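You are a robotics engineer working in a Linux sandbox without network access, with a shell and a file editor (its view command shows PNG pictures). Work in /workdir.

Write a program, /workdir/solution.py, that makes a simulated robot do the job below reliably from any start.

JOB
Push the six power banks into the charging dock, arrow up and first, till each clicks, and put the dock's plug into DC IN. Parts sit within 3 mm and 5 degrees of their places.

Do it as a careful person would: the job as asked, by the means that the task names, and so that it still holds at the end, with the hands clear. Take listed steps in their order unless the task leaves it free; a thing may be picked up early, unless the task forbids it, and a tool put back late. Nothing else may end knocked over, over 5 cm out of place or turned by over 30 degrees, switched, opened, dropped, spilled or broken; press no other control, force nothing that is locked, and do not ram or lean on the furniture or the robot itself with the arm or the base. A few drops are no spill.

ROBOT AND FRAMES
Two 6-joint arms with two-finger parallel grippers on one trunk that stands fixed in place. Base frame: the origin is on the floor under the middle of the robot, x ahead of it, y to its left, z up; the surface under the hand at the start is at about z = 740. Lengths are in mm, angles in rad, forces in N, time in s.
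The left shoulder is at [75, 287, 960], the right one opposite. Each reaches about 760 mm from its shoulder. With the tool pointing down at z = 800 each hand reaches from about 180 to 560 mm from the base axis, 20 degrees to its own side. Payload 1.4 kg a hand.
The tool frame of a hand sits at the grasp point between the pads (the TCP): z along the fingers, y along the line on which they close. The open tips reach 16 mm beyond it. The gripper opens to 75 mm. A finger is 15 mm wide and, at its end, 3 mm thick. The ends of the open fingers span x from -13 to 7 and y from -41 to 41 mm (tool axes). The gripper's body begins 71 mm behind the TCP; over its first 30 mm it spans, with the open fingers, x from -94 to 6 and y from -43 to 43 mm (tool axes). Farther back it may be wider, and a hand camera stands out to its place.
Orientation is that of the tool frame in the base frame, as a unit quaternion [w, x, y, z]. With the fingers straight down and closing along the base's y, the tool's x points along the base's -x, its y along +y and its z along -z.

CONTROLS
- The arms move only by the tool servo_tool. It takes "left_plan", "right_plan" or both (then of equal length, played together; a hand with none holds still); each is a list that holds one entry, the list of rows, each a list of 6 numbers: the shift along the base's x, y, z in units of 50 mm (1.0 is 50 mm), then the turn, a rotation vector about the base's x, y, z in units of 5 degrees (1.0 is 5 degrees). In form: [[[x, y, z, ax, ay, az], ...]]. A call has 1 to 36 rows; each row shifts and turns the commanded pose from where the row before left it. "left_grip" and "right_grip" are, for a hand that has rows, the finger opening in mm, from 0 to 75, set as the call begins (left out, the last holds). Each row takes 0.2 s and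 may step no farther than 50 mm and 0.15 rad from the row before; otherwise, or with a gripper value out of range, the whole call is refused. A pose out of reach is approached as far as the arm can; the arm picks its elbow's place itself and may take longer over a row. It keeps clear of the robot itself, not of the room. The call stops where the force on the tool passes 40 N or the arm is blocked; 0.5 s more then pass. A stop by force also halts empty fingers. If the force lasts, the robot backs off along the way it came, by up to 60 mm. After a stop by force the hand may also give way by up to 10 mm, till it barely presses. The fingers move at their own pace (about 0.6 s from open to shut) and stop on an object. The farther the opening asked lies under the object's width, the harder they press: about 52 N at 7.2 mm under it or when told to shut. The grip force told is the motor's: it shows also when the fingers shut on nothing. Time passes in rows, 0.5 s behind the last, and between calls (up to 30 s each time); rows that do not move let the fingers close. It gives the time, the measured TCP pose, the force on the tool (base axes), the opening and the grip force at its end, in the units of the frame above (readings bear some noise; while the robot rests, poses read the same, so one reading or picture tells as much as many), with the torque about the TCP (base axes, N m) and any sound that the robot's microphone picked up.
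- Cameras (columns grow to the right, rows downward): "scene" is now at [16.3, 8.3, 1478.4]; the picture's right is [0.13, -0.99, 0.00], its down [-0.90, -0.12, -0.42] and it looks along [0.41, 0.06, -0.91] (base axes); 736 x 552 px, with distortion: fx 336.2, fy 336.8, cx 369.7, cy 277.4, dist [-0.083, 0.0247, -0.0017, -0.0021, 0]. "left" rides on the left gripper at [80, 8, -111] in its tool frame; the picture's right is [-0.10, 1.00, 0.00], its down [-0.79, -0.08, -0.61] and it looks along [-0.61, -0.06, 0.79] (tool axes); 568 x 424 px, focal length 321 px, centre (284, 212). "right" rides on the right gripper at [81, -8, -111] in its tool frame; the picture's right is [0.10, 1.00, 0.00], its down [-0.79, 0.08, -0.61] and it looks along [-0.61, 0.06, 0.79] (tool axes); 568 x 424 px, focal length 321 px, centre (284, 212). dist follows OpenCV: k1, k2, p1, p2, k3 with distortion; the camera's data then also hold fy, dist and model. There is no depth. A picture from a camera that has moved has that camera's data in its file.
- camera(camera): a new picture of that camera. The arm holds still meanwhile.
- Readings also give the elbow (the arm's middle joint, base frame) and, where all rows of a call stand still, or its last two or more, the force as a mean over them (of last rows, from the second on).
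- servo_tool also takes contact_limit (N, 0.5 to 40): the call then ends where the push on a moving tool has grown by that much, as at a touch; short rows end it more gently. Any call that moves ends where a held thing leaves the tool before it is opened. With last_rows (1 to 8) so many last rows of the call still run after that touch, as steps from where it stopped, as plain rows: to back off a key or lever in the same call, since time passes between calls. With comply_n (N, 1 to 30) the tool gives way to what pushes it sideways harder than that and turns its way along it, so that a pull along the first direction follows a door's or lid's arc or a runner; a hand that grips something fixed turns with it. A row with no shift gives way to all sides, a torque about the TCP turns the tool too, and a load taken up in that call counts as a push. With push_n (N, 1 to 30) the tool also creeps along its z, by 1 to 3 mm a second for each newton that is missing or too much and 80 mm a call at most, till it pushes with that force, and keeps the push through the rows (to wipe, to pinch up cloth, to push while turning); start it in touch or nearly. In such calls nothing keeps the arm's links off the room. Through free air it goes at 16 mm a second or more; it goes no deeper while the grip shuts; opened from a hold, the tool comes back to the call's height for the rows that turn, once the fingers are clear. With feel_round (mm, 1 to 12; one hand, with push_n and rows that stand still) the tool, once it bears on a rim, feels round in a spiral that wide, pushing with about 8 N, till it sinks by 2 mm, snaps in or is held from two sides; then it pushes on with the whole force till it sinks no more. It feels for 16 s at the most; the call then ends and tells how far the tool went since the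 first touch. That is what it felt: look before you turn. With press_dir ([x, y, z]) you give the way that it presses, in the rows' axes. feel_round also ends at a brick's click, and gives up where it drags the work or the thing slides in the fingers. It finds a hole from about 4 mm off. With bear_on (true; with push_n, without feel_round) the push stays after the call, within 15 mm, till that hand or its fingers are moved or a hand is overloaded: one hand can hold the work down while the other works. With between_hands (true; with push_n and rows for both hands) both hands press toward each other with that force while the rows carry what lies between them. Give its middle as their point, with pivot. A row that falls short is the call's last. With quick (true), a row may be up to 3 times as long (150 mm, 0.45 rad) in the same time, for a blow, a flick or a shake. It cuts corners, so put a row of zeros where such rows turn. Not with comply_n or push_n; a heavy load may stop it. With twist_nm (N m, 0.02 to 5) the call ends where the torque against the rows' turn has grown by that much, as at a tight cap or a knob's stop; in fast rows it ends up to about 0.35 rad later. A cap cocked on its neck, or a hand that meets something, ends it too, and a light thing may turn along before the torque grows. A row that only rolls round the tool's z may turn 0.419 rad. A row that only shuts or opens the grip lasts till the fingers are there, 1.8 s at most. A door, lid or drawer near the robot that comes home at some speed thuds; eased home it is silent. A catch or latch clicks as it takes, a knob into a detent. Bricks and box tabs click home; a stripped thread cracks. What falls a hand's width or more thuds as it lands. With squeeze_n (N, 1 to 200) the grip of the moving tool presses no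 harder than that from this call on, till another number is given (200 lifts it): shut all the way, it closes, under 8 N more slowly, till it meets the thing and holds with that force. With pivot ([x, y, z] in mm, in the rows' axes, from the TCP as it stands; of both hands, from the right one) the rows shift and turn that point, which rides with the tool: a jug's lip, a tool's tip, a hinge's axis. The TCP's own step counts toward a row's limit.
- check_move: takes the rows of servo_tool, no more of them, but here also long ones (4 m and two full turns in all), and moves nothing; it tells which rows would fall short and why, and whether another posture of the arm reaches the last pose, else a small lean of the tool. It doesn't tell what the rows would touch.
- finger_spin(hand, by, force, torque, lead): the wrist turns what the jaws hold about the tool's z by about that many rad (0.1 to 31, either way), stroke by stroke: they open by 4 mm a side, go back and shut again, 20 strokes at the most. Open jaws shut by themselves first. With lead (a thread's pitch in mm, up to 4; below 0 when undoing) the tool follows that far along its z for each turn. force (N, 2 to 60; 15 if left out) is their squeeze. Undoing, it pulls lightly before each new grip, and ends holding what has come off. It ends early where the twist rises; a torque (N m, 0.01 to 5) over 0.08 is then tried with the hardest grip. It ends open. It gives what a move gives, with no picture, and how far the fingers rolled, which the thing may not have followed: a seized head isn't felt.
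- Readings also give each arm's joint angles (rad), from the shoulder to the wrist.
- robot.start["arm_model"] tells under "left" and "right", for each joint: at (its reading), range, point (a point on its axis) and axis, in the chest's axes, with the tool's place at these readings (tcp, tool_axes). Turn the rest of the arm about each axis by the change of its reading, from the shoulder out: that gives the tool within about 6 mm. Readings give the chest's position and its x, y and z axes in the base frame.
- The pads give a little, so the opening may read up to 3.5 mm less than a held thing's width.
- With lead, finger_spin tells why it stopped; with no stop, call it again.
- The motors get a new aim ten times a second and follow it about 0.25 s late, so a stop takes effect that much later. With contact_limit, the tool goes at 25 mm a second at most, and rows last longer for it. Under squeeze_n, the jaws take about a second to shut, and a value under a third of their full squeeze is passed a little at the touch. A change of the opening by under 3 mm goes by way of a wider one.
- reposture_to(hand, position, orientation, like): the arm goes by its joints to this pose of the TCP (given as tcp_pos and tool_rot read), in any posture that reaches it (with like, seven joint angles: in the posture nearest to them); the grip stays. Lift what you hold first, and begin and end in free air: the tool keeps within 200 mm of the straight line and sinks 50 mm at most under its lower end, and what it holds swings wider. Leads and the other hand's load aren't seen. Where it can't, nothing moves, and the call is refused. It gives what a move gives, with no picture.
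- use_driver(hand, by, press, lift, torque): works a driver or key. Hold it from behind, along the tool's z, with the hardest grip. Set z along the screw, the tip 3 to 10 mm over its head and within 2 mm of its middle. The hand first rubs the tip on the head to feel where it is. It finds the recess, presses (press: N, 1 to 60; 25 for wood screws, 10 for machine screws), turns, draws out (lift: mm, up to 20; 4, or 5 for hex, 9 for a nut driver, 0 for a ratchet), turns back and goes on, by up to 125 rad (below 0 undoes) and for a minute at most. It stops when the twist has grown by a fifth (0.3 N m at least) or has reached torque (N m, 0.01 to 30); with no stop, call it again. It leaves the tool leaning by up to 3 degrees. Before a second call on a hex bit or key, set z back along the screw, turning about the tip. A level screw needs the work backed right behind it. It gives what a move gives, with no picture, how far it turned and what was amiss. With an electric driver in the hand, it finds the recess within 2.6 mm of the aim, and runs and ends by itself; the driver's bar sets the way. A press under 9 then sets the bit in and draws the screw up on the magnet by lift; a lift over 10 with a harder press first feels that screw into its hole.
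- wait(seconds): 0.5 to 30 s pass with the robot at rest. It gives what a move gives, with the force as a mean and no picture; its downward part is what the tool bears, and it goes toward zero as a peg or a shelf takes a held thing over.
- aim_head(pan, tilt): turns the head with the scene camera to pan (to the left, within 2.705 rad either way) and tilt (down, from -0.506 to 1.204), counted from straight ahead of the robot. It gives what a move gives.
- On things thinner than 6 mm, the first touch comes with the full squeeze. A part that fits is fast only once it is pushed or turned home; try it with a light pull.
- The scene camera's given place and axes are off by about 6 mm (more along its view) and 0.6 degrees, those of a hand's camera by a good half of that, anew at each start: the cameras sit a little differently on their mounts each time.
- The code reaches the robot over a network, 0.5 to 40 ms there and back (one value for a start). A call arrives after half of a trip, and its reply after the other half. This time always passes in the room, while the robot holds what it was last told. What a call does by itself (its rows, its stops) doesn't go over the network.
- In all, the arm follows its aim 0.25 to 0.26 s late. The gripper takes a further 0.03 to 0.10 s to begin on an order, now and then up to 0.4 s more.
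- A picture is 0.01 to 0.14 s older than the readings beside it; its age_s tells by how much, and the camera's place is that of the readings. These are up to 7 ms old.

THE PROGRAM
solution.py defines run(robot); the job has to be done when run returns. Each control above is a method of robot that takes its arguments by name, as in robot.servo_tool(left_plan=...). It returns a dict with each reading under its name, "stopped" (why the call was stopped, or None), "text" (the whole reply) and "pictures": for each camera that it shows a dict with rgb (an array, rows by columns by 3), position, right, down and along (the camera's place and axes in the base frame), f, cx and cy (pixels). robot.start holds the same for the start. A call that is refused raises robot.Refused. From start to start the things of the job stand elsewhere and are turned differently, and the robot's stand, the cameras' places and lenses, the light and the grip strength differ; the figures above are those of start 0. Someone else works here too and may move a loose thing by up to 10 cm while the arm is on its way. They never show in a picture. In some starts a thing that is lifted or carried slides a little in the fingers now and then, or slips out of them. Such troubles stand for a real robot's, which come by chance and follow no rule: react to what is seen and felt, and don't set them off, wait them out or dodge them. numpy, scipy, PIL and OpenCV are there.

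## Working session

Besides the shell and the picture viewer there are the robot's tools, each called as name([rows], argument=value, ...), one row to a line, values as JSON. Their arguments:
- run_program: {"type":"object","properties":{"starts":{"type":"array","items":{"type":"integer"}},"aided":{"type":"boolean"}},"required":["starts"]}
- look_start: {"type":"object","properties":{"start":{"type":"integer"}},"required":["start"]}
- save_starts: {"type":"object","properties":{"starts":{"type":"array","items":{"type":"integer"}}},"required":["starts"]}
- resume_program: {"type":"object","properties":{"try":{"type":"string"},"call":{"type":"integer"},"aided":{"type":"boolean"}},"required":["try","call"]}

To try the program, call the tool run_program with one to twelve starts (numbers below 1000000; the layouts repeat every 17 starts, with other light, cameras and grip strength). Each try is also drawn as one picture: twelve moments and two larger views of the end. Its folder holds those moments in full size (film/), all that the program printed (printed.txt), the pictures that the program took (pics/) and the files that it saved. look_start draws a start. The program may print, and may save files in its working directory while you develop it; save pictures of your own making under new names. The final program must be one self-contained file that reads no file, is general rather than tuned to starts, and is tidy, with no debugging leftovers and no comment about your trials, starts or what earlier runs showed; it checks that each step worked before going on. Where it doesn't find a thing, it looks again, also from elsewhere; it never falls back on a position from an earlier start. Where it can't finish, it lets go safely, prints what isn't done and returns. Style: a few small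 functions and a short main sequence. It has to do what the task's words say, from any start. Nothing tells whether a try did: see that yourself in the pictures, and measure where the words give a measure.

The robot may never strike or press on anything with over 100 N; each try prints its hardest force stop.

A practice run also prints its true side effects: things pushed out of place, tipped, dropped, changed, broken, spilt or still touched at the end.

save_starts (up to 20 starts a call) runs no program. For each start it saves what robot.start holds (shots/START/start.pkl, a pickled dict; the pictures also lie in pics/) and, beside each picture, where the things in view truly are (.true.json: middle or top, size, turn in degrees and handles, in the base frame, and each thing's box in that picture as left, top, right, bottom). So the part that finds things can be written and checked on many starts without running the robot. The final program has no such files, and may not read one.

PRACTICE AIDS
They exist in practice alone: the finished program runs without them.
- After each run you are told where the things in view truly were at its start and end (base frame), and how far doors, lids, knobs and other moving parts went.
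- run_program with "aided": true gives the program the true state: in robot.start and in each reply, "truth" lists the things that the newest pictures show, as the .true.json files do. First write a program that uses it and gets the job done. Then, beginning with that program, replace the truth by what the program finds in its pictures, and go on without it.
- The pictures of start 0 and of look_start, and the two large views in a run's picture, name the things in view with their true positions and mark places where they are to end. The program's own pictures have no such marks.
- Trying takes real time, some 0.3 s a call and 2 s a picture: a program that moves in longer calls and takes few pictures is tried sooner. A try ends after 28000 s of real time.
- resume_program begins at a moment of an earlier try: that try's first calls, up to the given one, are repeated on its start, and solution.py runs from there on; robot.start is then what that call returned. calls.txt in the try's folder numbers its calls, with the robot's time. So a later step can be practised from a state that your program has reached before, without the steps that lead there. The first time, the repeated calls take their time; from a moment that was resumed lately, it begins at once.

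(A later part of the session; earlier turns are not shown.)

```bash
cd /workdir && ls && wc -l src/*.py && cat build.py && cat src/a_geometry.py
```

```text
build.py
pics
runs
shots
solution.py
src
start0
tmp
  175 src/a_geometry.py
  375 src/b_vision.py
  308 src/c_motion.py
  392 src/d_job.py
   53 src/dev_tail.py
 1303 total
import sys,glob
src="".join(open(f).read() for f in sorted(glob.glob('/workdir/src/[a-e]_*.py')))
if sys.argv[1:]==['final']:
    out="".join(l for l in src.splitlines(True) if '# DBG' not in l).rstrip()+"\n"
else:
    out=src+"".join(open(f).read() for f in sys.argv[1:])+open('/workdir/src/dev_tail.py').read()
open('/workdir/solution.py','w').write(out)
"""Load six power banks into the charging dock and put the dock's plug into DC IN.

Lengths are in mm and angles in degrees. Poses are 4x4 matrices. The dock's frame has its origin at
the middle of its front foot, x into the slots and z up; a part's x points the way it goes in.
"""
import itertools
from collections import namedtuple

import cv2
import numpy as np
from numpy.linalg import inv, norm
from scipy.linalg import block_diag
from scipy.ndimage import map_coordinates
from scipy.spatial.transform import Rotation

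# ---------------------------------------------------------------- shapes

SIGNS = np.array(list(itertools.product((-1, 1), repeat=3)))
UP = np.array([0., 0., 1.])
TABLE_Z = 740.
DOCK_SIZE = np.array([100., 290., 116.])
LABEL_SIZE = np.array([82., 272., 0.])
SLOTS = [np.array([0., y, z]) for z in (34., 82.) for y in (100., 22., -56.)]
JACK = np.array([0., -122., 58.])
SIDES = {"left": 1, "right": -1}
STIFFNESS = np.array([2000., 2000., 2000., 210., 240., 200.])  # N mm a degree, from shoulder to wrist
# A finger from its end upward, in tool axes: z, least x, most x, thickness.
FINGER = np.array([(16, -5.2, 5.6, 2.6), (10, -10.7, 5.6, 3.7), (-11, -28, 6.2, 7), (-22, -39, 7, 12),
                   (-39, -57, 8, 19), (-52, -96, 9, 26), (-70, -96, 9, 28)])

# nose: from the middle to the leading end; depth: how far that goes in; opening: of the fingers round it.
Part = namedtuple("Part", "name size rounding nose depth opening")
BANK = Part("power bank", np.array([104., 52., 18.]), 2.5, 52., 67., 63.)
PLUG = Part("plug", np.array([27., 13.3, 13.3]), 2.0, 23.5, 10., 32.)
Thing = namedtuple("Thing", "part pose socket", defaults=[None])
Socket = namedtuple("Socket", "name part place")
SOCKETS = [Socket(f"slot {k + 1}", BANK, slot) for k, slot in enumerate(SLOTS)] + [Socket("DC IN", PLUG, JACK)]


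class Setback(Exception):
    """A step did not work; the job may go on from a new look at the table."""


# ---------------------------------------------------------------- poses

def frame(x=0., y=0., z=0., rx=0., ry=0., rz=0.):
    """The pose with this position and this rotation vector; lists of numbers give lists of poses."""
    numbers = np.array(np.broadcast_arrays(x, y, z, rx, ry, rz), float).T
    pose = np.tile(np.eye(4), numbers.shape[:-1] + (1, 1))
    pose[..., :3, :3] = Rotation.from_rotvec(np.radians(numbers[..., 3:])).as_matrix()
    pose[..., :3, 3] = numbers[..., :3]
    return pose


def twist(pose):
    """The six numbers from which frame() makes this pose."""
    return np.concatenate([pose[..., :3, 3], Rotation.from_matrix(pose[..., :3, :3]).as_rotvec(degrees=True)], -1)


def put(pose, points):
    return np.asarray(points, float) @ np.swapaxes(pose[..., :3, :3], -1, -2) + (
        pose[:3, 3] if pose.ndim == 2 else pose[:, None, :3, 3])


def unit(vectors):
    return vectors / (norm(vectors, axis=-1, keepdims=True) + 1e-12)


def dot(a, b):
    return (a * b).sum(-1)


def heading(pose):
    return np.degrees(np.arctan2(pose[1, 0], pose[0, 0]))


def stance(tilt, yaw=0., roll=0.):
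    """The tool with its fingers down, leaning ahead by tilt."""
    return frame(rz=yaw) @ frame(rx=roll) @ frame(ry=-tilt) @ np.diag([-1., 1., -1., 1.])


def difference(a, b):
    """Shift and turn from pose a to pose b, in base axes."""
    return np.r_[b[:3, 3] - a[:3, 3], twist(b @ inv(a))[3:]]


def distance(a, b):
    step = twist(inv(a) @ b)
    return norm(step[..., :3], axis=-1) + 2.5 * norm(step[..., 3:], axis=-1)


def between(a, b, shift, turn):
    """The poses after a on the straight way to b, at most so far apart."""
    step = difference(a, b)
    count = int(np.ceil(max(norm(step[:3]) / shift, norm(step[3:]) / turn, 1)))
    return frame(*a[:3, 3]) @ frame(*np.outer(step, np.arange(1, count + 1) / count)) @ frame(*-a[:3, 3]) @ a


def grid(*axes):
    return np.stack(np.meshgrid(*axes, indexing="ij"), -1).reshape(-1, len(axes)).astype(float)


# ---------------------------------------------------------------- the arm

def linkage(tool, side):
    """Joint axes, points on them, and the room left to the arm's limits, for tool poses."""
    x, z, tcp = tool[..., :3, 0], tool[..., :3, 2], tool[..., :3, 3]
    foot = np.array([60., 300. * side, 960.]) + 0 * tcp
    wrist = tcp - 166.3 * z - 44. * x
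    out = unit((wrist - foot) * [1, 1, 0])
    across = np.cross(UP, out)
    link = unit(z - dot(z, across)[..., None] * across)
    swivel = np.cross(link, across)
    shoulder, knuckle = foot + 20. * out, wrist - 74. * link
    upper, fore, span = 264., 252.2, norm(knuckle - shoulder, axis=-1)

    def pitch(v):
        return np.arctan2(v[..., 2], dot(v, out))

    rise = pitch(knuckle - shoulder) + np.arccos(np.clip(
        (upper ** 2 + span ** 2 - fore ** 2) / (2 * upper * span), -1, 1))
    elbow = shoulder + upper * (np.cos(rise)[..., None] * out + np.sin(rise)[..., None] * UP)
    bend = pitch(knuckle - elbow) - 0.24 - pitch(link)
    roll = np.arccos(np.clip(-dot(x, swivel), -1, 1))
    room = np.min([(upper + fore - span) / 1.5, (span - 120) / 1.5,
                   np.degrees(1.536 - np.abs(bend)), np.degrees(2.059 - roll)], axis=0)
    return [UP + 0 * out, across, across, across, swivel, z], [foot, shoulder, elbow, knuckle, wrist, wrist], room


def torques(axes, points, place, force):
    return [dot(np.cross(place - point, force), axis) for axis, point in zip(axes, points)]


def bent(axes, points, angles):
    """The motion of the tool when the joints turn by these angles."""
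    total = np.eye(4)
    for axis, point, angle in zip(axes, points, angles):
        turn = frame(0, 0, 0, *(axis * angle[..., None]).T)
        turn[..., :3, 3] = point - dot(turn[..., :3, :3], point[..., None, :])
        total = total @ turn
    return total


def hand_shape(gap, side):
    """Balls (x, y, z, radius in tool axes) that cover the fingers, the gripper and its camera."""
    balls = []
    for z in np.r_[FINGER[:, 0], 0, -30, -45]:
        least, most, thick = (np.interp(-z, -FINGER[:, 0], FINGER[:, i]) for i in (1, 2, 3))
        ys = [s * (gap / 2 + t) for s in (1, -1) for t in (0, thick)]
        balls.append(grid(np.linspace(least, most, int((most - least) / 14) + 2), ys, [z], [0]))
    balls.append(grid(np.linspace(-85, -5, 5), np.linspace(-36, 36, 5), [-85], [14]))
    balls.append(grid([-44], [0], [-115, -140, -170], [40]))
    balls.append(grid([15, 30, 45, 60], [8 * side], [-125], [8]))
    balls.append(grid([86], [8 * side], [-123], [21]))
    return np.vstack(balls)


def part_shape(part, grip):
    """Balls that cover a part which sits at grip in the tool's frame."""
    half = part.size / 2 - 4
    centres = grid(*(np.linspace(-h, h, int(h / 7) + 2) for h in half))
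    return np.c_[put(grip, centres), np.full(len(centres), 4.)]


def clearance(tools, balls, boxes):
    """For each tool pose, the least distance between balls that ride on it and boxes (pose, size)."""
    least = np.full(len(tools), np.inf)
    for pose, size in boxes:
        beyond = np.abs(put(inv(pose) @ tools, balls[:, :3])) - size / 2
        outside = np.maximum(beyond, 0)
        apart = np.sqrt(dot(outside, outside)) + np.minimum(beyond.max(-1), 0) - balls[:, 3]
        least = np.minimum(least, apart.min(-1))
    return least
```

```bash
cd /workdir && cat src/b_vision.py
```

```text
# ---------------------------------------------------------------- pictures

class View:
    """A picture, its camera as read, and maps of how bright and how orange it is."""

    def __init__(self, camera, picture, tool=None):
        self.camera, self.tool = camera, tool
        axes = np.c_[picture["right"], picture["down"], picture["along"]]
        self.pose = frame(*picture["position"], *Rotation.from_matrix(axes).as_rotvec(degrees=True))
        self.matrix = np.array([[picture["f"], 0, picture["cx"]],
                                [0, picture.get("fy", picture["f"]), picture["cy"]], [0, 0, 1.]])
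        self.dist = np.array(picture.get("dist", np.zeros(5)), float)
        rgb = picture["rgb"].astype(np.float32)
        grey = rgb.mean(2)
        plain = np.ptp(rgb, axis=2) < 0.35 * grey + 5
        neutral = np.median(rgb[plain & (grey >= np.percentile(grey[plain], 70))], axis=0)
        red, green, blue = cv2.split(rgb / neutral)
        self.grey = (red + green + blue) / 3
        self.chroma = red - blue
        self.orange = (red - blue) / (red + blue + 0.25)
        self.bright_orange = np.percentile(np.append(self.chroma[self.orange > 0.3], 0.8), 75)

    def project(self, points):
        """Pixels of points that are given in the camera's frame."""
        x, y = np.moveaxis(points[..., :2] / np.maximum(points[..., 2:], 1), -1, 0)
        k1, k2, p1, p2, k3 = self.dist
        r2 = np.minimum(x * x + y * y, 3)
        gain = 1 + r2 * (k1 + r2 * (k2 + r2 * k3))
        lens = np.stack([x * gain + 2 * p1 * x * y + p2 * (r2 + 2 * x * x),
                         y * gain + 2 * p2 * x * y + p1 * (r2 + 2 * y * y)], -1)
        return lens * np.diag(self.matrix)[:2] + self.matrix[:2, 2]

    def on_level(self, pose, pixels, z):
        """Where pixels lie on the level z, for the camera at pose."""
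        flat = cv2.undistortPoints(np.array(pixels, float).reshape(-1, 1, 2), self.matrix, self.dist)[:, 0]
        rays = np.c_[flat, np.ones(len(flat))] @ pose[:3, :3].T
        return pose[:3, 3] + rays * (z - pose[2, 3]) / np.minimum(rays[:, 2:], -0.05)

    def at(self, image, pose, points, outside=0.):
        """The image's values at points of a thing whose pose in the camera's frame is given."""
        return sample(image, self.project(put(pose, points)), outside)

    def cover(self, image, pose, size, value):
        """Paint a box, whose pose in the camera's frame is given, into the image."""
        corners = put(pose, SIGNS * size / 2)
        if corners[:, 2].min() > 10:
            cv2.fillConvexPoly(image, cv2.convexHull(np.rint(self.project(corners)).astype(np.int32)), value)


def sample(image, pixels, outside=0.):
    return map_coordinates(image, [pixels[..., 1], pixels[..., 0]], order=1, cval=outside)


def summit(before, top, after):
    """Where a parabola through three neighbouring values peaks, counted from the middle one."""
    return 0.5 * (before - after) / np.minimum(before - 2 * top + after, -1e-9)


def locate(window, pattern, least):
    """How far from the window's middle the pattern lies, in columns and rows; None if it isn't there."""
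    score = cv2.matchTemplate(window, pattern, cv2.TM_CCOEFF_NORMED)
    j, k = np.unravel_index(score.argmax(), score.shape)
    if not (0 < j < len(score) - 1 and 0 < k < len(score) - 1 and score[j, k] > least):
        return None
    under = window[j:j + pattern.shape[0], k:k + pattern.shape[1]]
    if under.min() < 0 or under.std() < 0.03:
        return None
    return np.array([k + summit(*score[j, k - 1:k + 2]), j + summit(*score[j - 1:j + 2, k])]) - len(score) // 2


# Points of a model, the picture directions in which they were measured, where they were seen and how
# exactly, and the weight of all that was sought.
Matches = namedtuple("Matches", "points normals pixels noise sought")


def point_matches(points, pixels, sought, noise):
    return Matches(np.repeat(np.reshape(points, (-1, 3)), 2, 0), np.tile(np.eye(2), (len(points), 1)),
                   np.repeat(np.reshape(pixels, (-1, 2)), 2, 0), np.full(2 * len(points), noise),
                   2 * sought / noise ** 2)


def match_outline(view, pose, reach, corners, rounding, dark, upto=np.inf):
    """Find the outline of a convex thing, as far as x = upto, within reach pixels of where pose puts it."""
    placed = put(pose, corners)
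    pixels = view.project(placed)
    ring = cv2.convexHull(pixels.astype(np.float32), returnPoints=False).ravel()
    points, normals = [], []
    for i, j in zip(ring, np.roll(ring, -1)):
        outward = unit(np.cross(placed[i], placed[j]))
        outward *= np.sign(outward @ (placed[i] - placed.mean(0)))
        count = int(np.clip(norm(pixels[i] - pixels[j]) / 4, 1, 14))
        points += list(np.linspace(placed[i], placed[j], count + 2)[1:-1] + rounding * outward)
        normals += [unit(outward[:2])] * count
    shown = put(inv(pose), points)[:, 0] < upto
    points, normals = np.array(points)[shown], np.array(normals)[shown]
    steps = np.arange(-reach - 3, reach + 3.1, 0.5)
    lines = view.project(points)[:, None] + steps[:, None] * normals[:, None]
    value = sample(-view.grey if dark else view.chroma, lines, np.nan)
    drop = np.nan_to_num(value[:, 4:-8] - value[:, 8:-4])
    if dark:
        plausible = value[:, :-12] > 0.8 * value[:, 12:]
    else:
        orange = sample(view.orange, lines, np.nan)
        plausible = (orange[:, :-12] > 0.25) & (orange[:, 12:] < 0.2)
    score = drop * plausible * (1 - 0.5 * (steps[6:-6] / reach) ** 2)
    rows, best = np.arange(len(points)), score[:, 1:-1].argmax(1) + 1
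    before, top, after = (drop[rows, best + k] for k in (-1, 0, 1))
    good = (score[rows, best] > 0.06) & (top >= before) & (top >= after)
    found = lines[rows, best + 6] + 0.5 * summit(before, top, after)[:, None] * normals
    return Matches(put(inv(pose), points)[good], normals[good], found[good], np.full(good.sum(), 0.8),
                   len(points) / 0.8 ** 2)


def match_part(part, depth=-99):
    corners, upto = SIGNS * (part.size / 2 - part.rounding), part.nose - depth - 2
    return lambda view, pose, reach: match_outline(view, pose, reach, corners, part.rounding, part is PLUG, upto)


def match_label(view, pose, reach):
    corners = SIGNS[::2] * LABEL_SIZE / 2 + DOCK_SIZE * [0.5, 0, 1]
    return match_outline(view, pose, reach, corners, 0, False)


def match_fingertips(gap):
    def match(view, pose, reach):
        points, pixels = [], []
        for side in (1, -1):
            corners = [(x, side * (gap / 2 + y), z) for z, least, most, thick in FINGER[:3]
                       for x in (most, least) for y in (0, thick)]
            outline = view.project(put(pose, corners))
            pattern = np.full((36, 44), 255, np.uint8)
            hull = cv2.convexHull(((outline - outline[0] + (22, 8)) * 16).astype(np.int32))
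            cv2.fillConvexPoly(pattern, hull, 0, cv2.LINE_AA, 4)
            window = cv2.getRectSubPix(view.grey, (44 + 2 * reach, 36 + 2 * reach), outline[0] + (-0.5, 9.5))
            found = locate(np.minimum(window, 0.75), pattern.astype(np.float32), 0.9)
            if found is not None:
                points.append(corners[0])
                pixels.append(outline[0] + found)
        return point_matches(points, pixels, 2, 0.7)
    return match


# A printed mark: its middle, the step on the thing for a step down its pattern (2 px a step), and a blur.
Mark = namedtuple("Mark", "place down pattern blur")


def mark(place, width, height, shade, down=(0, 0, -1), blur=0.1):
    steps = np.meshgrid(np.arange(-width, width + 1) / 2, np.arange(-height, height + 1) / 2)
    return Mark(np.array(place), np.array(down), shade(*steps).astype(np.float32), blur)


def inside(d, soft=0.9):
    return (1 - np.tanh(d / soft)) / 2


def arrow_shade(right, down):
    head = inside(np.abs(right) - 0.83 * (15 + 2.5 * down), 1.5) * inside(down - 1.2, 0.6)
    stem = inside(np.abs(right) - 5.2) * inside(np.abs(down - 2.5) - 4, 0.6)
    return -np.maximum(head, stem)


FACE_MARKS = [mark(JACK - [0.7, 0, 0], 14, 18, lambda r, d: inside(np.hypot(r, d) - 7.5) - 1.5 * inside(np.hypot(r, d) - 3.5)),
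              mark(JACK + [-0.7, 0, 7.5], 11, 7, lambda r, d: inside(np.hypot(r, d - 7.5) - 7.5))]
FACE_MARKS += [mark(slot + [-0.2, 33.5, 0], 12, 14, lambda r, d: np.exp(-(r / 3.2) ** 4 - (d / 4.6) ** 4), blur=2.)
               for slot in SLOTS]
FACE_MARKS += [mark(slot + [-0.3, end * 20.3, 14.9], 14, 8, lambda r, d: inside(np.abs(d - 1) - 1.4) * inside(-end * r))
               for slot in SLOTS for end in (1, -1)]
BANK_MARKS = [mark([30, 0, 9], 36, 14, arrow_shade, down=(-2.5, 0, 0)),
              mark([-52, 0, -2.2], 14, 6, lambda r, d: -inside(np.abs(r) - 4.1, 0.5) * inside(np.abs(d) - 1.3, 0.5))]


def match_marks(view, pose, reach, marks):
    """Find marks within reach steps of where pose puts them."""
    points, pixels, slack = [], [], int(2 * reach)
    for place, down, pattern, blur in marks:
        rows, columns = np.array(pattern.shape) // 2 + slack
        axes = np.array([(0, -1, 0), down]) / 2
        steps = np.stack(np.meshgrid(np.arange(-columns, columns + 1), np.arange(-rows, rows + 1)), -1)
        patch = view.at(view.grey, pose, place + steps @ axes, -1)
        found = locate(cv2.GaussianBlur(patch, (0, 0), blur), pattern, 0.75)
        if found is not None:
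            points.append(place)
            pixels.append(view.project(put(pose, place + found @ axes)))
    return point_matches(points, pixels, len(marks), 0.3)


def match_face(view, pose, reach):
    return match_marks(view, pose, reach, FACE_MARKS)


def match_close(part, depth=-99):
    """For a part close to the camera: a bank's marks lead the way to its outline."""
    def match(view, pose, reach):
        outline = match_part(part, depth)(view, pose, reach)
        if part is PLUG:
            return outline
        marks = match_marks(view, pose, reach, BANK_MARKS)
        if reach > 4 and len(marks.points) == 2 * len(BANK_MARKS):
            return marks
        return Matches(*map(np.concatenate, zip(outline[:-1], marks[:-1])), outline.sought + marks.sought)
    return match


def top_pattern(part):
    """Points on a part as seen from above: first on its body, then groups that must differ from it."""
    if part is BANK:
        return [np.vstack([grid(np.arange(-47, 12, 8), [-21, -7, 7, 21], [0]), grid([20, 33, 47], [-21, 21], [0])]),
                np.vstack([grid([18, 24, 30, 36], [0], [0]), grid([30], [-7, 7], [0])]),
                np.vstack([grid(np.arange(-45, 46, 15), [-33, 33], [0]), grid([-59, 59], [-20, 0, 20], [0])])]
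    along = np.arange(-20, 17, 6)
    return [np.vstack([grid(np.arange(-12, 13, 4), [-4, 0, 4], [0]), grid([-24, -20, -16], [-1, 1], [0])]),
            grid(along, [13], [0]), grid(along, [-13], [0]), grid([22, 26, 30], [-2, 0, 2], [0])]


def spot_parts(view, camera, part, near, hidden):
    """Rough poses of such parts on the table round a point, best first; hidden boxes are left out."""
    if part is BANK:
        cell, blank, image = 4, 0., np.clip(2 * view.chroma / view.bright_orange - 0.7, 0, 1)
    else:
        cell, blank, image = 2, 1., np.clip(np.maximum(-np.log(view.grey + 0.01), 4 * view.orange - 0.4), 0, 1)
    for pose, size in hidden:
        view.cover(image, inv(camera) @ pose, size + 6, blank)
    cells = grid(*(near[k] + cell * np.arange(-150, 151) for k in (0, 1)), [TABLE_Z + part.size[2] - 2])
    ground = view.at(image, inv(camera), cells, blank).reshape(301, 301)
    blobs = np.flatnonzero(cv2.blur(ground, (7, 7)) - cv2.blur(ground, (31, 31)) > 0.15)
    turns, scores = np.arange(0., 360, 6), []
    for turn in turns:
        steps = (np.rint(put(frame(rz=turn), points) / cell).astype(int) @ (301, 1, 0) for points in top_pattern(part))
        body, *others = (ground.take(blobs[:, None] + step, mode="clip").mean(1) for step in steps)
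        scores.append(body - np.max(others, axis=0))
    best, turn, poses = np.max(scores, axis=0), turns[np.argmax(scores, axis=0)], []
    while best.max(initial=0) > 0.5:
        k = best.argmax()
        poses.append(frame(*cells[blobs[k], :2], TABLE_Z + part.size[2] / 2, rz=turn[k]))
        best[(np.abs(put(inv(poses[-1]), cells[blobs])) < part.size / 2 + 22).all(1)] = 0
    return poses


def spot_dock(view):
    """The dock's rough pose, from the orange label on its top; None if that is not in view."""
    mask = (view.orange > 0.3) & (view.chroma > 0.6 * view.bright_orange)
    for contour in cv2.findContours(mask.astype(np.uint8), cv2.RETR_EXTERNAL, cv2.CHAIN_APPROX_NONE)[0]:
        rim = view.on_level(view.pose, contour, TABLE_Z + DOCK_SIZE[2])[:, :2].astype(np.float32)
        (x, y), sides, angle = cv2.minAreaRect(rim)
        if (np.abs(sorted(sides) - LABEL_SIZE[:2]) < (15, 25)).all() and cv2.contourArea(rim) > 0.8 * np.prod(sides):
            away = np.degrees(np.arctan2(y, x))
            yaw = away + (angle + 90 * (sides[0] > sides[1]) - away + 90) % 180 - 90
            return frame(x, y, TABLE_Z, rz=yaw) @ frame(-DOCK_SIZE[0] / 2)
    return None


def search_dock(view, guess):
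    """The dock's pose in the camera's frame that best fits its colours, some degrees round guess."""
    depth, width, height = DOCK_SIZE
    along = np.linspace(5 - width / 2, width / 2 - 5, 24)
    orange = cv2.GaussianBlur(np.clip(view.orange / 0.35, 0, 1), (0, 0), 2)
    dark = cv2.GaussianBlur(np.clip(1.6 - 2 * view.grey, 0, 1), (0, 0), 2)
    strips = np.vstack([slot + grid([0], np.linspace(-18, 18, 10), [13.9]) for slot in SLOTS])
    terms = [(1., orange, grid(np.linspace(14, depth - 14, 5), along * 0.93, [height])), (1., orange, strips),
             (0.7, dark, grid([4, depth - 4], along, [height])), (1., dark, grid([0], along, [5, 17, 58, 108])),
             (-0.5, dark, grid([-8], along, [0]))]

    def best(poses):
        return poses[sum(w * view.at(image, poses, points).mean(1) for w, image, points in terms).argmax()]

    turns = grid(np.arange(-10, 11), np.arange(-10, 11), np.arange(-9, 10, 3))
    pose = best(frame(0, 0, 0, *turns.T) @ guess)
    random, middle = np.random.default_rng(0), frame(30, 0, 80)
    for scale in (4, 3, 2, 2, 1.5, 1, 1, 0.5):
        tries = np.r_[np.zeros((1, 6)), random.normal(size=(150, 6)) * scale * [1, 1, 1, 0.4, 0.4, 0.4]]
        pose = best(pose @ middle @ frame(*tries.T) @ inv(middle))
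    return pose


# ---------------------------------------------------------------- what is believed

def solve(errors, mean, cov, x, noise, tolerance):
    """Robust Gauss-Newton under a normal prior; returns the estimate, its covariance and the errors."""
    prior = inv(cov)
    for scale in np.geomspace(tolerance, 0.5, 5):
        error = errors(x)
        slope = (errors(x[:, None] + 1e-4 * np.eye(len(x))) - error).T / 1e-4
        weighted = slope.T / (noise ** 2 * (1 + (error / scale) ** 2))
        after = inv(weighted @ slope + prior)
        x = x - after @ (weighted @ error + prior @ (x - mean))
    return x, after, errors(x)


Sight = namedtuple("Sight", "pose share state cov")


class Belief:
    """The dock's pose and how far the joints and cameras truly lie from their readings.

    Every picture refines it. An arm has fixed joint offsets, a sag under its weight and a small
    stray part that is forgotten as it moves on.
    """
    DOCK, MOUNT = slice(0, 6), {"scene": slice(6, 12), "left": slice(12, 18), "right": slice(18, 24)}
    OFFSET = {"left": slice(24, 30), "right": slice(30, 36)}
    SAG = {"left": slice(36, 42), "right": slice(42, 48)}
    STRAY = {"left": slice(48, 54), "right": slice(54, 60)}
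    STRAY_SIZE = np.array([0.1, 0.1, 0.15, 0.3, 0.25, 0.25])

    def __init__(self):
        self.first_dock, self.state = None, np.zeros(60)
        self.cov = np.diag(np.r_[25, 25, 4, 0.05, 0.05, 2, 6, 6, 10, 0.6, 0.6, 0.6,
                                 [3, 3, 5, 0.35, 0.35, 0.35] * 2, [1.2, 1.2, 1.2, 3, 2, 3] * 2,
                                 [0.01, 0.3, 0.4, 1.2, 1, 0.3] * 2, self.STRAY_SIZE, self.STRAY_SIZE] ** 2)

    def dock(self, state=None):
        return self.first_dock @ frame(*(self.state if state is None else state)[self.DOCK])

    def bias(self, name, tool):
        """A function of the state: what turns this arm's read poses near tool into true ones."""
        axes, points, _ = linkage(tool, SIDES[name])
        weight = tool[..., :3, :] @ (-44, 0, -110, 1)
        levers = torques(axes, points, weight, -UP / 100)

        def bias(state):
            offsets, sags = state[self.OFFSET[name]] + state[self.STRAY[name]], state[self.SAG[name]]
            return bent(axes, points, [offset + sag * lever for offset, sag, lever in zip(offsets, sags, levers)])
        return bias

    def true(self, name, read):
        return self.bias(name, read)(self.state) @ read

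    def read(self, name, true):
        read = true
        for _ in range(3):
            read = inv(self.bias(name, read)(self.state)) @ true
        return read

    def camera(self, view):
        """A function of the state: the camera's true pose for this view."""
        bias = self.bias(view.camera, view.tool) if view.camera in SIDES else lambda state: np.eye(4)
        return lambda state: bias(state) @ view.pose @ frame(*state[self.MOUNT[view.camera]])

    def moved(self, name, way):
        keep, stray = 0.8 * np.exp(-way / 150), self.STRAY[name]
        self.state[stray] *= keep
        self.cov[stray] *= keep
        self.cov[:, stray] *= keep
        self.cov[stray, stray] += np.diag((1 - keep ** 2) * self.STRAY_SIZE ** 2)

    def sight(self, view, place, match, reaches, spread=(0.01,) * 6, hint=None):
        """Fit a thing, expected at place(state) give or take spread, to a view.

        The result holds its pose in the frame of place, the share of its features that fit and the
        belief that would follow. hint is a pose in the camera's frame from which to start.
        """
        camera = self.camera(view)
        x = mean = np.r_[self.state, np.zeros(6)]
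        cov = block_diag(self.cov, np.diag(np.square(spread)))

        def seen(x):
            return inv(camera(x)) @ place(x) @ frame(*x[-6:])

        if hint is not None:
            x = solve(lambda x: twist(inv(hint) @ seen(x)) / 10, mean, cov, x, 0.1, 10)[0]
        for reach in reaches:
            m = match(view, seen(x), reach)
            if len(m.points) < 4:
                return Sight(np.eye(4), 0., self.state, self.cov)
            x, after, error = solve(lambda x: dot(view.project(put(seen(x), m.points)) - m.pixels, m.normals),
                                    mean, cov, x, m.noise, reach)
        DEBUG.append(dict(view=view, m=m, error=error, seen=seen(x), jump=twist(inv(seen(mean)) @ seen(x)), kind=match.__qualname__))  # DBG
        return Sight(frame(*x[-6:]), (np.abs(error) < 1) @ m.noise ** -2 / m.sought, x[:-6], after[:-6, :-6])

    def adopt(self, sight, least):
        """Take over what a sight taught if enough of it fitted."""
        if sight.share >= least:
            self.state, self.cov = sight.state, sight.cov
        return sight.share >= least
```

```bash
cd /workdir && cat src/c_motion.py
```

```text
# ---------------------------------------------------------------- the table and the hands

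ROBOT_BASE = (frame(39, 0, 830), np.array([236., 860., 60.]))
ROBOT = [ROBOT_BASE] + [(frame(55, 300 * side, 960), np.array([130., 140., 220.])) for side in SIDES.values()]


class Table:
    """Where the dock stands, which parts lie loose or stick in sockets, and which sockets are done."""

    def __init__(self):
        self.belief, self.things, self.done = Belief(), [], set()
        self.tried = []  # plans that came to nothing for the socket in hand
        self.askew = []  # poses at which a part was seen that does not lie flat

    def entering(self, socket, depth, state=None):
        """The pose of a part whose nose is that deep in the socket."""
        return self.belief.dock(state) @ frame(*socket.place) @ frame(depth - socket.part.nose)

    def loose(self, part):
        return [thing for thing in self.things if thing.part is part and thing.socket is None]

    def fitted(self, socket):
        return next((thing for thing in self.things if thing.socket is socket), None)

    def replace(self, old, new=None):
        self.things = [thing for thing in self.things if thing is not old] + [new] * (new is not None)

    def dock_box(self):
        return self.belief.dock() @ frame(*DOCK_SIZE * [0.5, 0, 0.5]), DOCK_SIZE

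    def boxes(self, without=None):
        """Everything that a hand must not meet, but for the table's top."""
        if self.belief.first_dock is None:
            return [ROBOT_BASE, (frame(560, 0, TABLE_Z), np.array([440., 1100., 2 * DOCK_SIZE[2]]))]
        leaflet = (self.belief.dock() @ frame(260, 20, 133), np.array([200., 540., 266.]))
        parts = [(thing.pose, thing.part.size) for thing in self.things if thing is not without]
        return [ROBOT_BASE, leaflet, self.dock_box()] + parts


class Hand:
    """One arm with its gripper and camera. Poses are true ones unless they are called read."""

    def __init__(self, robot, name, table):
        self.robot, self.name, self.side = robot, name, SIDES[name]
        self.table, self.belief = table, table.belief
        self.load, self.taught, self.clicked = None, False, False
        self.note(robot.start)

    def note(self, reply):
        w, x, y, z = reply[f"{self.name}_tool_rot"]
        self.read = frame(*reply[f"{self.name}_tcp_pos"], *Rotation.from_quat([x, y, z, w]).as_rotvec(degrees=True))
        self.aim, self.gap = self.read, reply[f"{self.name}_finger_gap"]

    def pose(self):
        return self.belief.true(self.name, self.read)

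    def carrying(self, pose):
        """The tool's pose that brings the load to pose."""
        return pose @ inv(self.load.pose)

    def look(self):
        return View(self.name, self.robot.camera(camera=self.name)["pictures"][self.name], self.read)

    def servo(self, reads, gap=None, touching=False, **options):
        """One call of servo_tool through these read poses. A touching arm stays bent toward the last of them."""
        rows = [(difference(a, b) / [50, 50, 50, 5, 5, 5]).tolist() for a, b in zip([self.aim, *reads], reads)]
        if gap is not None:
            options[f"{self.name}_grip"] = float(gap)
        before, reply = self.read, self.robot.servo_tool(**{f"{self.name}_plan": [rows]}, **options)
        self.note(reply)
        if touching and not reply["stopped"]:
            self.aim = reads[-1]
        self.belief.moved(self.name, distance(before, self.read))
        self.clicked |= "snap" in str(reply.get("heard"))
        if self.load and self.gap < self.load.part.size[1] - 5:
            name, self.load = self.load.part.name, None
            raise Setback(f"the {name} is not between the fingers")
        return reply

    def move(self, *goals, pace=20, **options):
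        """Go straight from pose to pose; only a stop at a touch that was asked for is no setback."""
        reads, start = [], self.belief.true(self.name, self.aim)
        for goal in goals:
            reads += list(self.belief.read(self.name, between(start, goal, pace, 6)))
            reads, start = reads + reads[-1:], goal
        for k in range(0, len(reads), 36):
            reply = self.servo(reads[k:k + 36], **options)
            if reply["stopped"]:
                if "contact_limit" in options:
                    break
                raise Setback(f"the {self.name} arm was stopped: {reply['stopped']}")
            if distance(self.aim, reads[k:k + 36][-1]) > 28:
                raise Setback(f"the {self.name} arm falls short of its way")
        return reply  # DBG

    def grip(self, gap):
        self.servo([self.read] * 4, gap)

    def slack(self, tools, gap, boxes):
        """For each pose, the least room to the arm's limits, the robot itself and the boxes."""
        reads, balls = self.belief.read(self.name, tools), hand_shape(gap, self.side)
        slack = 2 * linkage(reads, self.side)[2]
        for poses, obstacles in ((reads, ROBOT), (tools, boxes)):
            within = slack > 0
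            slack[within] = np.minimum(slack[within], clearance(poses[within], balls, obstacles))
        return slack

    def go(self, goal, margin=12., gap=None):
        """Go to a pose by a short way that keeps the hand and its load clear of everything."""
        balls = hand_shape(max(self.gap, gap or 0), self.side)
        if self.load:
            balls = np.vstack([balls, part_shape(self.load.part, self.load.pose)])
        boxes = self.table.boxes() + [(frame(400, 0, TABLE_Z - 50), np.array([2000., 2000., 100.]))]

        def slack(tools):
            reads = self.belief.read(self.name, tools)
            own = np.minimum(linkage(reads, self.side)[2], clearance(reads, balls, ROBOT))
            return np.minimum(clearance(tools, balls, boxes), margin - 3 + own)

        for margin, pace in ((margin, 20 if self.load else 32), (0.7 * margin, 14), (0.5 * margin, 10)):
            way = route(self.pose(), goal, slack, margin)
            if way:
                return self.move(*way, pace=pace, gap=gap)
        raise Setback("there is no free way")


def route(start, goal, slack, margin):
    """Poses that lead from start to goal with margin to spare, or None; near the two ends less will do.

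    Two trees of straight ways grow from the ends toward random poses, and toward each other.
    """
    ends, random = np.array([start, goal]), np.random.default_rng()
    at_ends, line = np.minimum(slack(ends), margin), [start, *between(start, goal, 20, 8)]

    def toward(a, b):
        tools = between(a, b, 12, 4)
        away = norm(tools[:, None, :3, 3] - ends[:, :3, 3], axis=-1)
        free = slack(tools) >= np.minimum((at_ends - 1.5 + 0.15 * away).min(1), margin)
        return list(tools[:np.append(free, False).argmin()]), free.all()

    def grow(tree, target):
        path = tree[distance(target, np.array([path[-1] for path in tree])).argmin()]
        steps, arrived = toward(path[-1], target)
        tree += [path + steps[:k] for k in range(len(steps), 0, -4)]
        return path + steps, arrived

    def tightened(path):
        way, k = [path[0]], 0
        while k < len(path) - 1:
            k = next((j for j in range(len(path) - 1, k, -2) if toward(path[k], path[j])[1]), k + 1)
            way.append(path[k])
        for k in range(1, len(way) - 1):
            chord = between(way[k - 1], way[k + 1], 12, 4)
            nearer = between(way[k], chord[distance(way[k], chord).argmin()], 10, 6)[::-1]
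            way[k] = next((p for p in nearer if toward(way[k - 1], p)[1] and toward(p, way[k + 1])[1]), way[k])
        return way

    if toward(start, goal)[1]:
        return [goal]
    trees = [[start]], [[goal]]
    for k in range(300):
        near, step = line[random.integers(len(line))], random.normal(size=6) * min(25 + 5 * k, 60 + k / 2)
        target = frame(*near[:3, 3] + (step[0] / 2, step[1] / 2, abs(step[2]) / 2), *step[3:] * (0.05, 0.1, 0.6))
        one, _ = grow(trees[k % 2], target @ frame(*-near[:3, 3]) @ near)
        other, met = grow(trees[1 - k % 2], one[-1])
        if met:
            back = tightened((one + other[-2::-1])[::1 if k % 2 else -1])[::-1]
            return tightened([start] + [p for a, b in zip(back, back[1:]) for p in between(a, b, 12, 4)])[1:]
    return None


# ---------------------------------------------------------------- plans

# Tool poses in a part's frame: as the fingers come down, and once they hold it (they squeeze the plug straight).
Grasp = namedtuple("Grasp", "taking holding awkward")
# A hand takes a thing to its socket or, if a spot is given, to that spot; with no holding pose it drags it there.
Plan = namedtuple("Plan", "score hand thing grasp spot", defaults=[None] * 4)
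PAD = np.array([-2., 0., 10.])
PART_WAY = 36.


def all_grasps(part, alongs):
    along, tilt, turn, roll = grid(alongs, np.arange(0, 43, 3.5), [0, 180], [0, -8, 8]).T
    height = 2.5 + 6 * np.cos(np.radians(tilt)) + 7.6 * np.sin(np.radians(tilt)) - part.size[2] / 2
    rise = np.abs(np.sin(np.radians(roll))) * part.opening / 2
    taking = frame(along, 0, height + rise) @ stance(tilt, turn, roll) @ frame(*-PAD)
    straight = frame(along, 0, height + rise / 4) @ stance(tilt, turn) @ frame(*-PAD)
    awkward = 0.1 * np.abs(tilt - 32) + 0.4 * np.abs(roll) + 0.03 * np.abs(along) + turn / 180
    return Grasp(taking, straight if part is PLUG else taking, awkward)


GRASPS = {BANK.name: all_grasps(BANK, [-40, -35, -28, -20, -10, 0, 10, 20, 30]),
          PLUG.name: all_grasps(PLUG, [-6, -3, 0])}


def room_at(hand, thing, poses, gap=None, room=10.):
    """For each grasp, the least room of the hand with the thing at these poses; gap is given when taking it."""
    grasps, boxes = GRASPS[thing.part.name], hand.table.boxes(without=thing)
    room, tools = room + 0 * grasps.awkward, grasps.taking if gap else grasps.holding
    for pose in poses:
        roomy = room > 2.5
        if roomy.any():
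            slack = hand.slack(pose @ tools[roomy], gap or thing.part.size[1] + 10, boxes)
            room[roomy] = np.minimum(room[roomy], slack)
    return np.where(room > 2.5, room, -np.inf)


def room_on_table(hand, thing, pose, room=10.):
    return room_at(hand, thing, [pose, frame(z=28) @ pose], thing.part.opening, room)


def rooms_at_socket(hands, thing, socket):
    """Hands with their room for each grasp, going all the way in (which earns a bonus) or part of it."""
    return [(hand, room_at(hand, thing, [hand.table.entering(socket, d) for d in (depth, -5)]), bonus)
            for hand in hands for depth, bonus in ((thing.part.depth, 3), (min(PART_WAY, thing.part.depth), 0))]


def best_grasp(hand, thing, room):
    """The roomiest and least awkward grasp; what was tried in vain counts against it."""
    grasps = GRASPS[thing.part.name]
    score = room - grasps.awkward
    for plan in hand.table.tried:
        alike = distance(plan.grasp.taking, grasps.taking) < 15
        score -= 2 * (distance(plan.thing.pose, thing.pose) < 30) + (plan.hand is hand) * (0.5 + alike)
    k = score.argmax()
    return Plan(score[k], hand, thing, Grasp(*(column[k] for column in grasps)))


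def best(plans):
    return max([Plan(-np.inf), *plans], key=lambda plan: plan.score)


def plan_fitting(thing, pose, rooms):
    """The best way to take a thing from a pose on the table straight to its socket."""
    return best(best_grasp(hand, thing, room_on_table(hand, thing, pose, room) + bonus) for hand, room, bonus in rooms)


def free_spots(table, thing):
    """Free places for a thing on the table before the dock, the nearest and straightest first."""
    x, y, turn = grid([-90, -130, -170, -210], np.arange(-175, 211, 35), [0, -25, 25, -50, 50]).T
    spots = table.belief.dock() @ frame(x, y, thing.part.size[2] / 2, rz=turn)
    free = clearance(spots, part_shape(thing.part, np.eye(4)), table.boxes(without=thing)) > 22
    cost = norm(spots[:, :3, 3] - thing.pose[:3, 3], axis=1) + 3 * np.abs(turn)
    return [spots[k] for k in cost.argsort() if free[k] and spots[k, 0, 3] > 280]


def plan_relay(hands, thing, rooms):
    """The best way to move a thing to a spot from which it can be taken to its socket."""
    takers, found = [(hand, room_on_table(hand, thing, thing.pose)) for hand in hands], Plan(-np.inf)
    for spot in free_spots(hands[0].table, thing):
        plan = best(best_grasp(hand, thing, room_at(hand, thing, [spot, frame(z=25) @ spot], room=room))
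                    for hand, room in takers)
        if plan.score > found.score + 1:
            score = min(plan.score, plan_fitting(thing, spot, rooms).score - 3, 6)
            found = best([found, plan._replace(score=score, spot=spot)])
        if found.score > 5:
            break
    return found


def plan_drag(hands, thing):
    """The best way to drag a thing into the open with the shut fingers on its top."""
    table, balls = hands[0].table, part_shape(thing.part, np.eye(4))
    boxes = table.boxes(without=thing)
    hemmed = boxes + [(frame(z=-70) @ ROBOT_BASE[0], ROBOT_BASE[1])]
    tilt, yaw, roll = grid([0, 20, 35], np.arange(0, 360, 20), [0, -20, 20]).T
    tools = frame(z=thing.part.size[2] / 2) @ stance(tilt, yaw, roll) @ frame(z=-16)
    middle, plans = put(table.belief.dock(), [-120, 0, 0]), []
    for angle in np.radians(np.arange(0, 360, 22.5)):
        way = frame(*np.outer([np.cos(angle), np.sin(angle)], np.arange(0, 51, 10))) @ thing.pose
        free = clearance(way, balls, hemmed)
        gain = min(free[-1], 40) + 5 * min(free.min() - min(free[0], 5), 0) - 0.2 * norm(way[-1, :3, 3] - middle)
        for hand in hands:
            room = np.min([hand.slack(pose @ tools, 0, boxes) for pose in (frame(z=45) @ way[0], way[0], way[-1])], axis=0)
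            score = np.where(room > 4, gain + np.minimum(room, 15) - 0.1 * (tilt + np.abs(roll)), -np.inf)
            plans.append(Plan(score.max(), hand, thing, Grasp(tools[score.argmax()], None, 0), way[-1]))
    return best(plans)


def choose(hands, socket):
    """The next move for a socket. Banks close to the dock go first, while there is room round them."""
    table, balls = hands[0].table, part_shape(socket.part, np.eye(4))

    def apart(thing):
        return clearance(thing.pose[None], balls, [table.dock_box()])[0]

    things = sorted(table.loose(socket.part), key=apart)
    if not things:
        raise Setback(f"no {socket.part.name} is in sight")
    plan = best(plan_drag(hands, thing) for thing in things
                if any(distance(pose, thing.pose) < 30 for pose in table.askew))
    table.askew = []
    if plan.hand:
        return plan
    rooms = rooms_at_socket(hands, things[0], socket)
    for group, enough in [([thing], 0) for thing in things if apart(thing) < 75] + [(things, 4)]:
        plan = best([plan] + [plan_fitting(thing, thing.pose, rooms) for thing in group])
        if plan.score < enough:
            plan = best([plan] + [plan_relay(hands, thing, rooms) for thing in group])
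        if plan.score >= enough:
            break
    if plan.score < -1:
        plan = next((drag for drag in (plan_drag(hands, thing) for thing in things) if drag.hand), plan)
    if plan.hand is None:
        raise Setback(f"no {socket.part.name} is within reach")
    return plan
```

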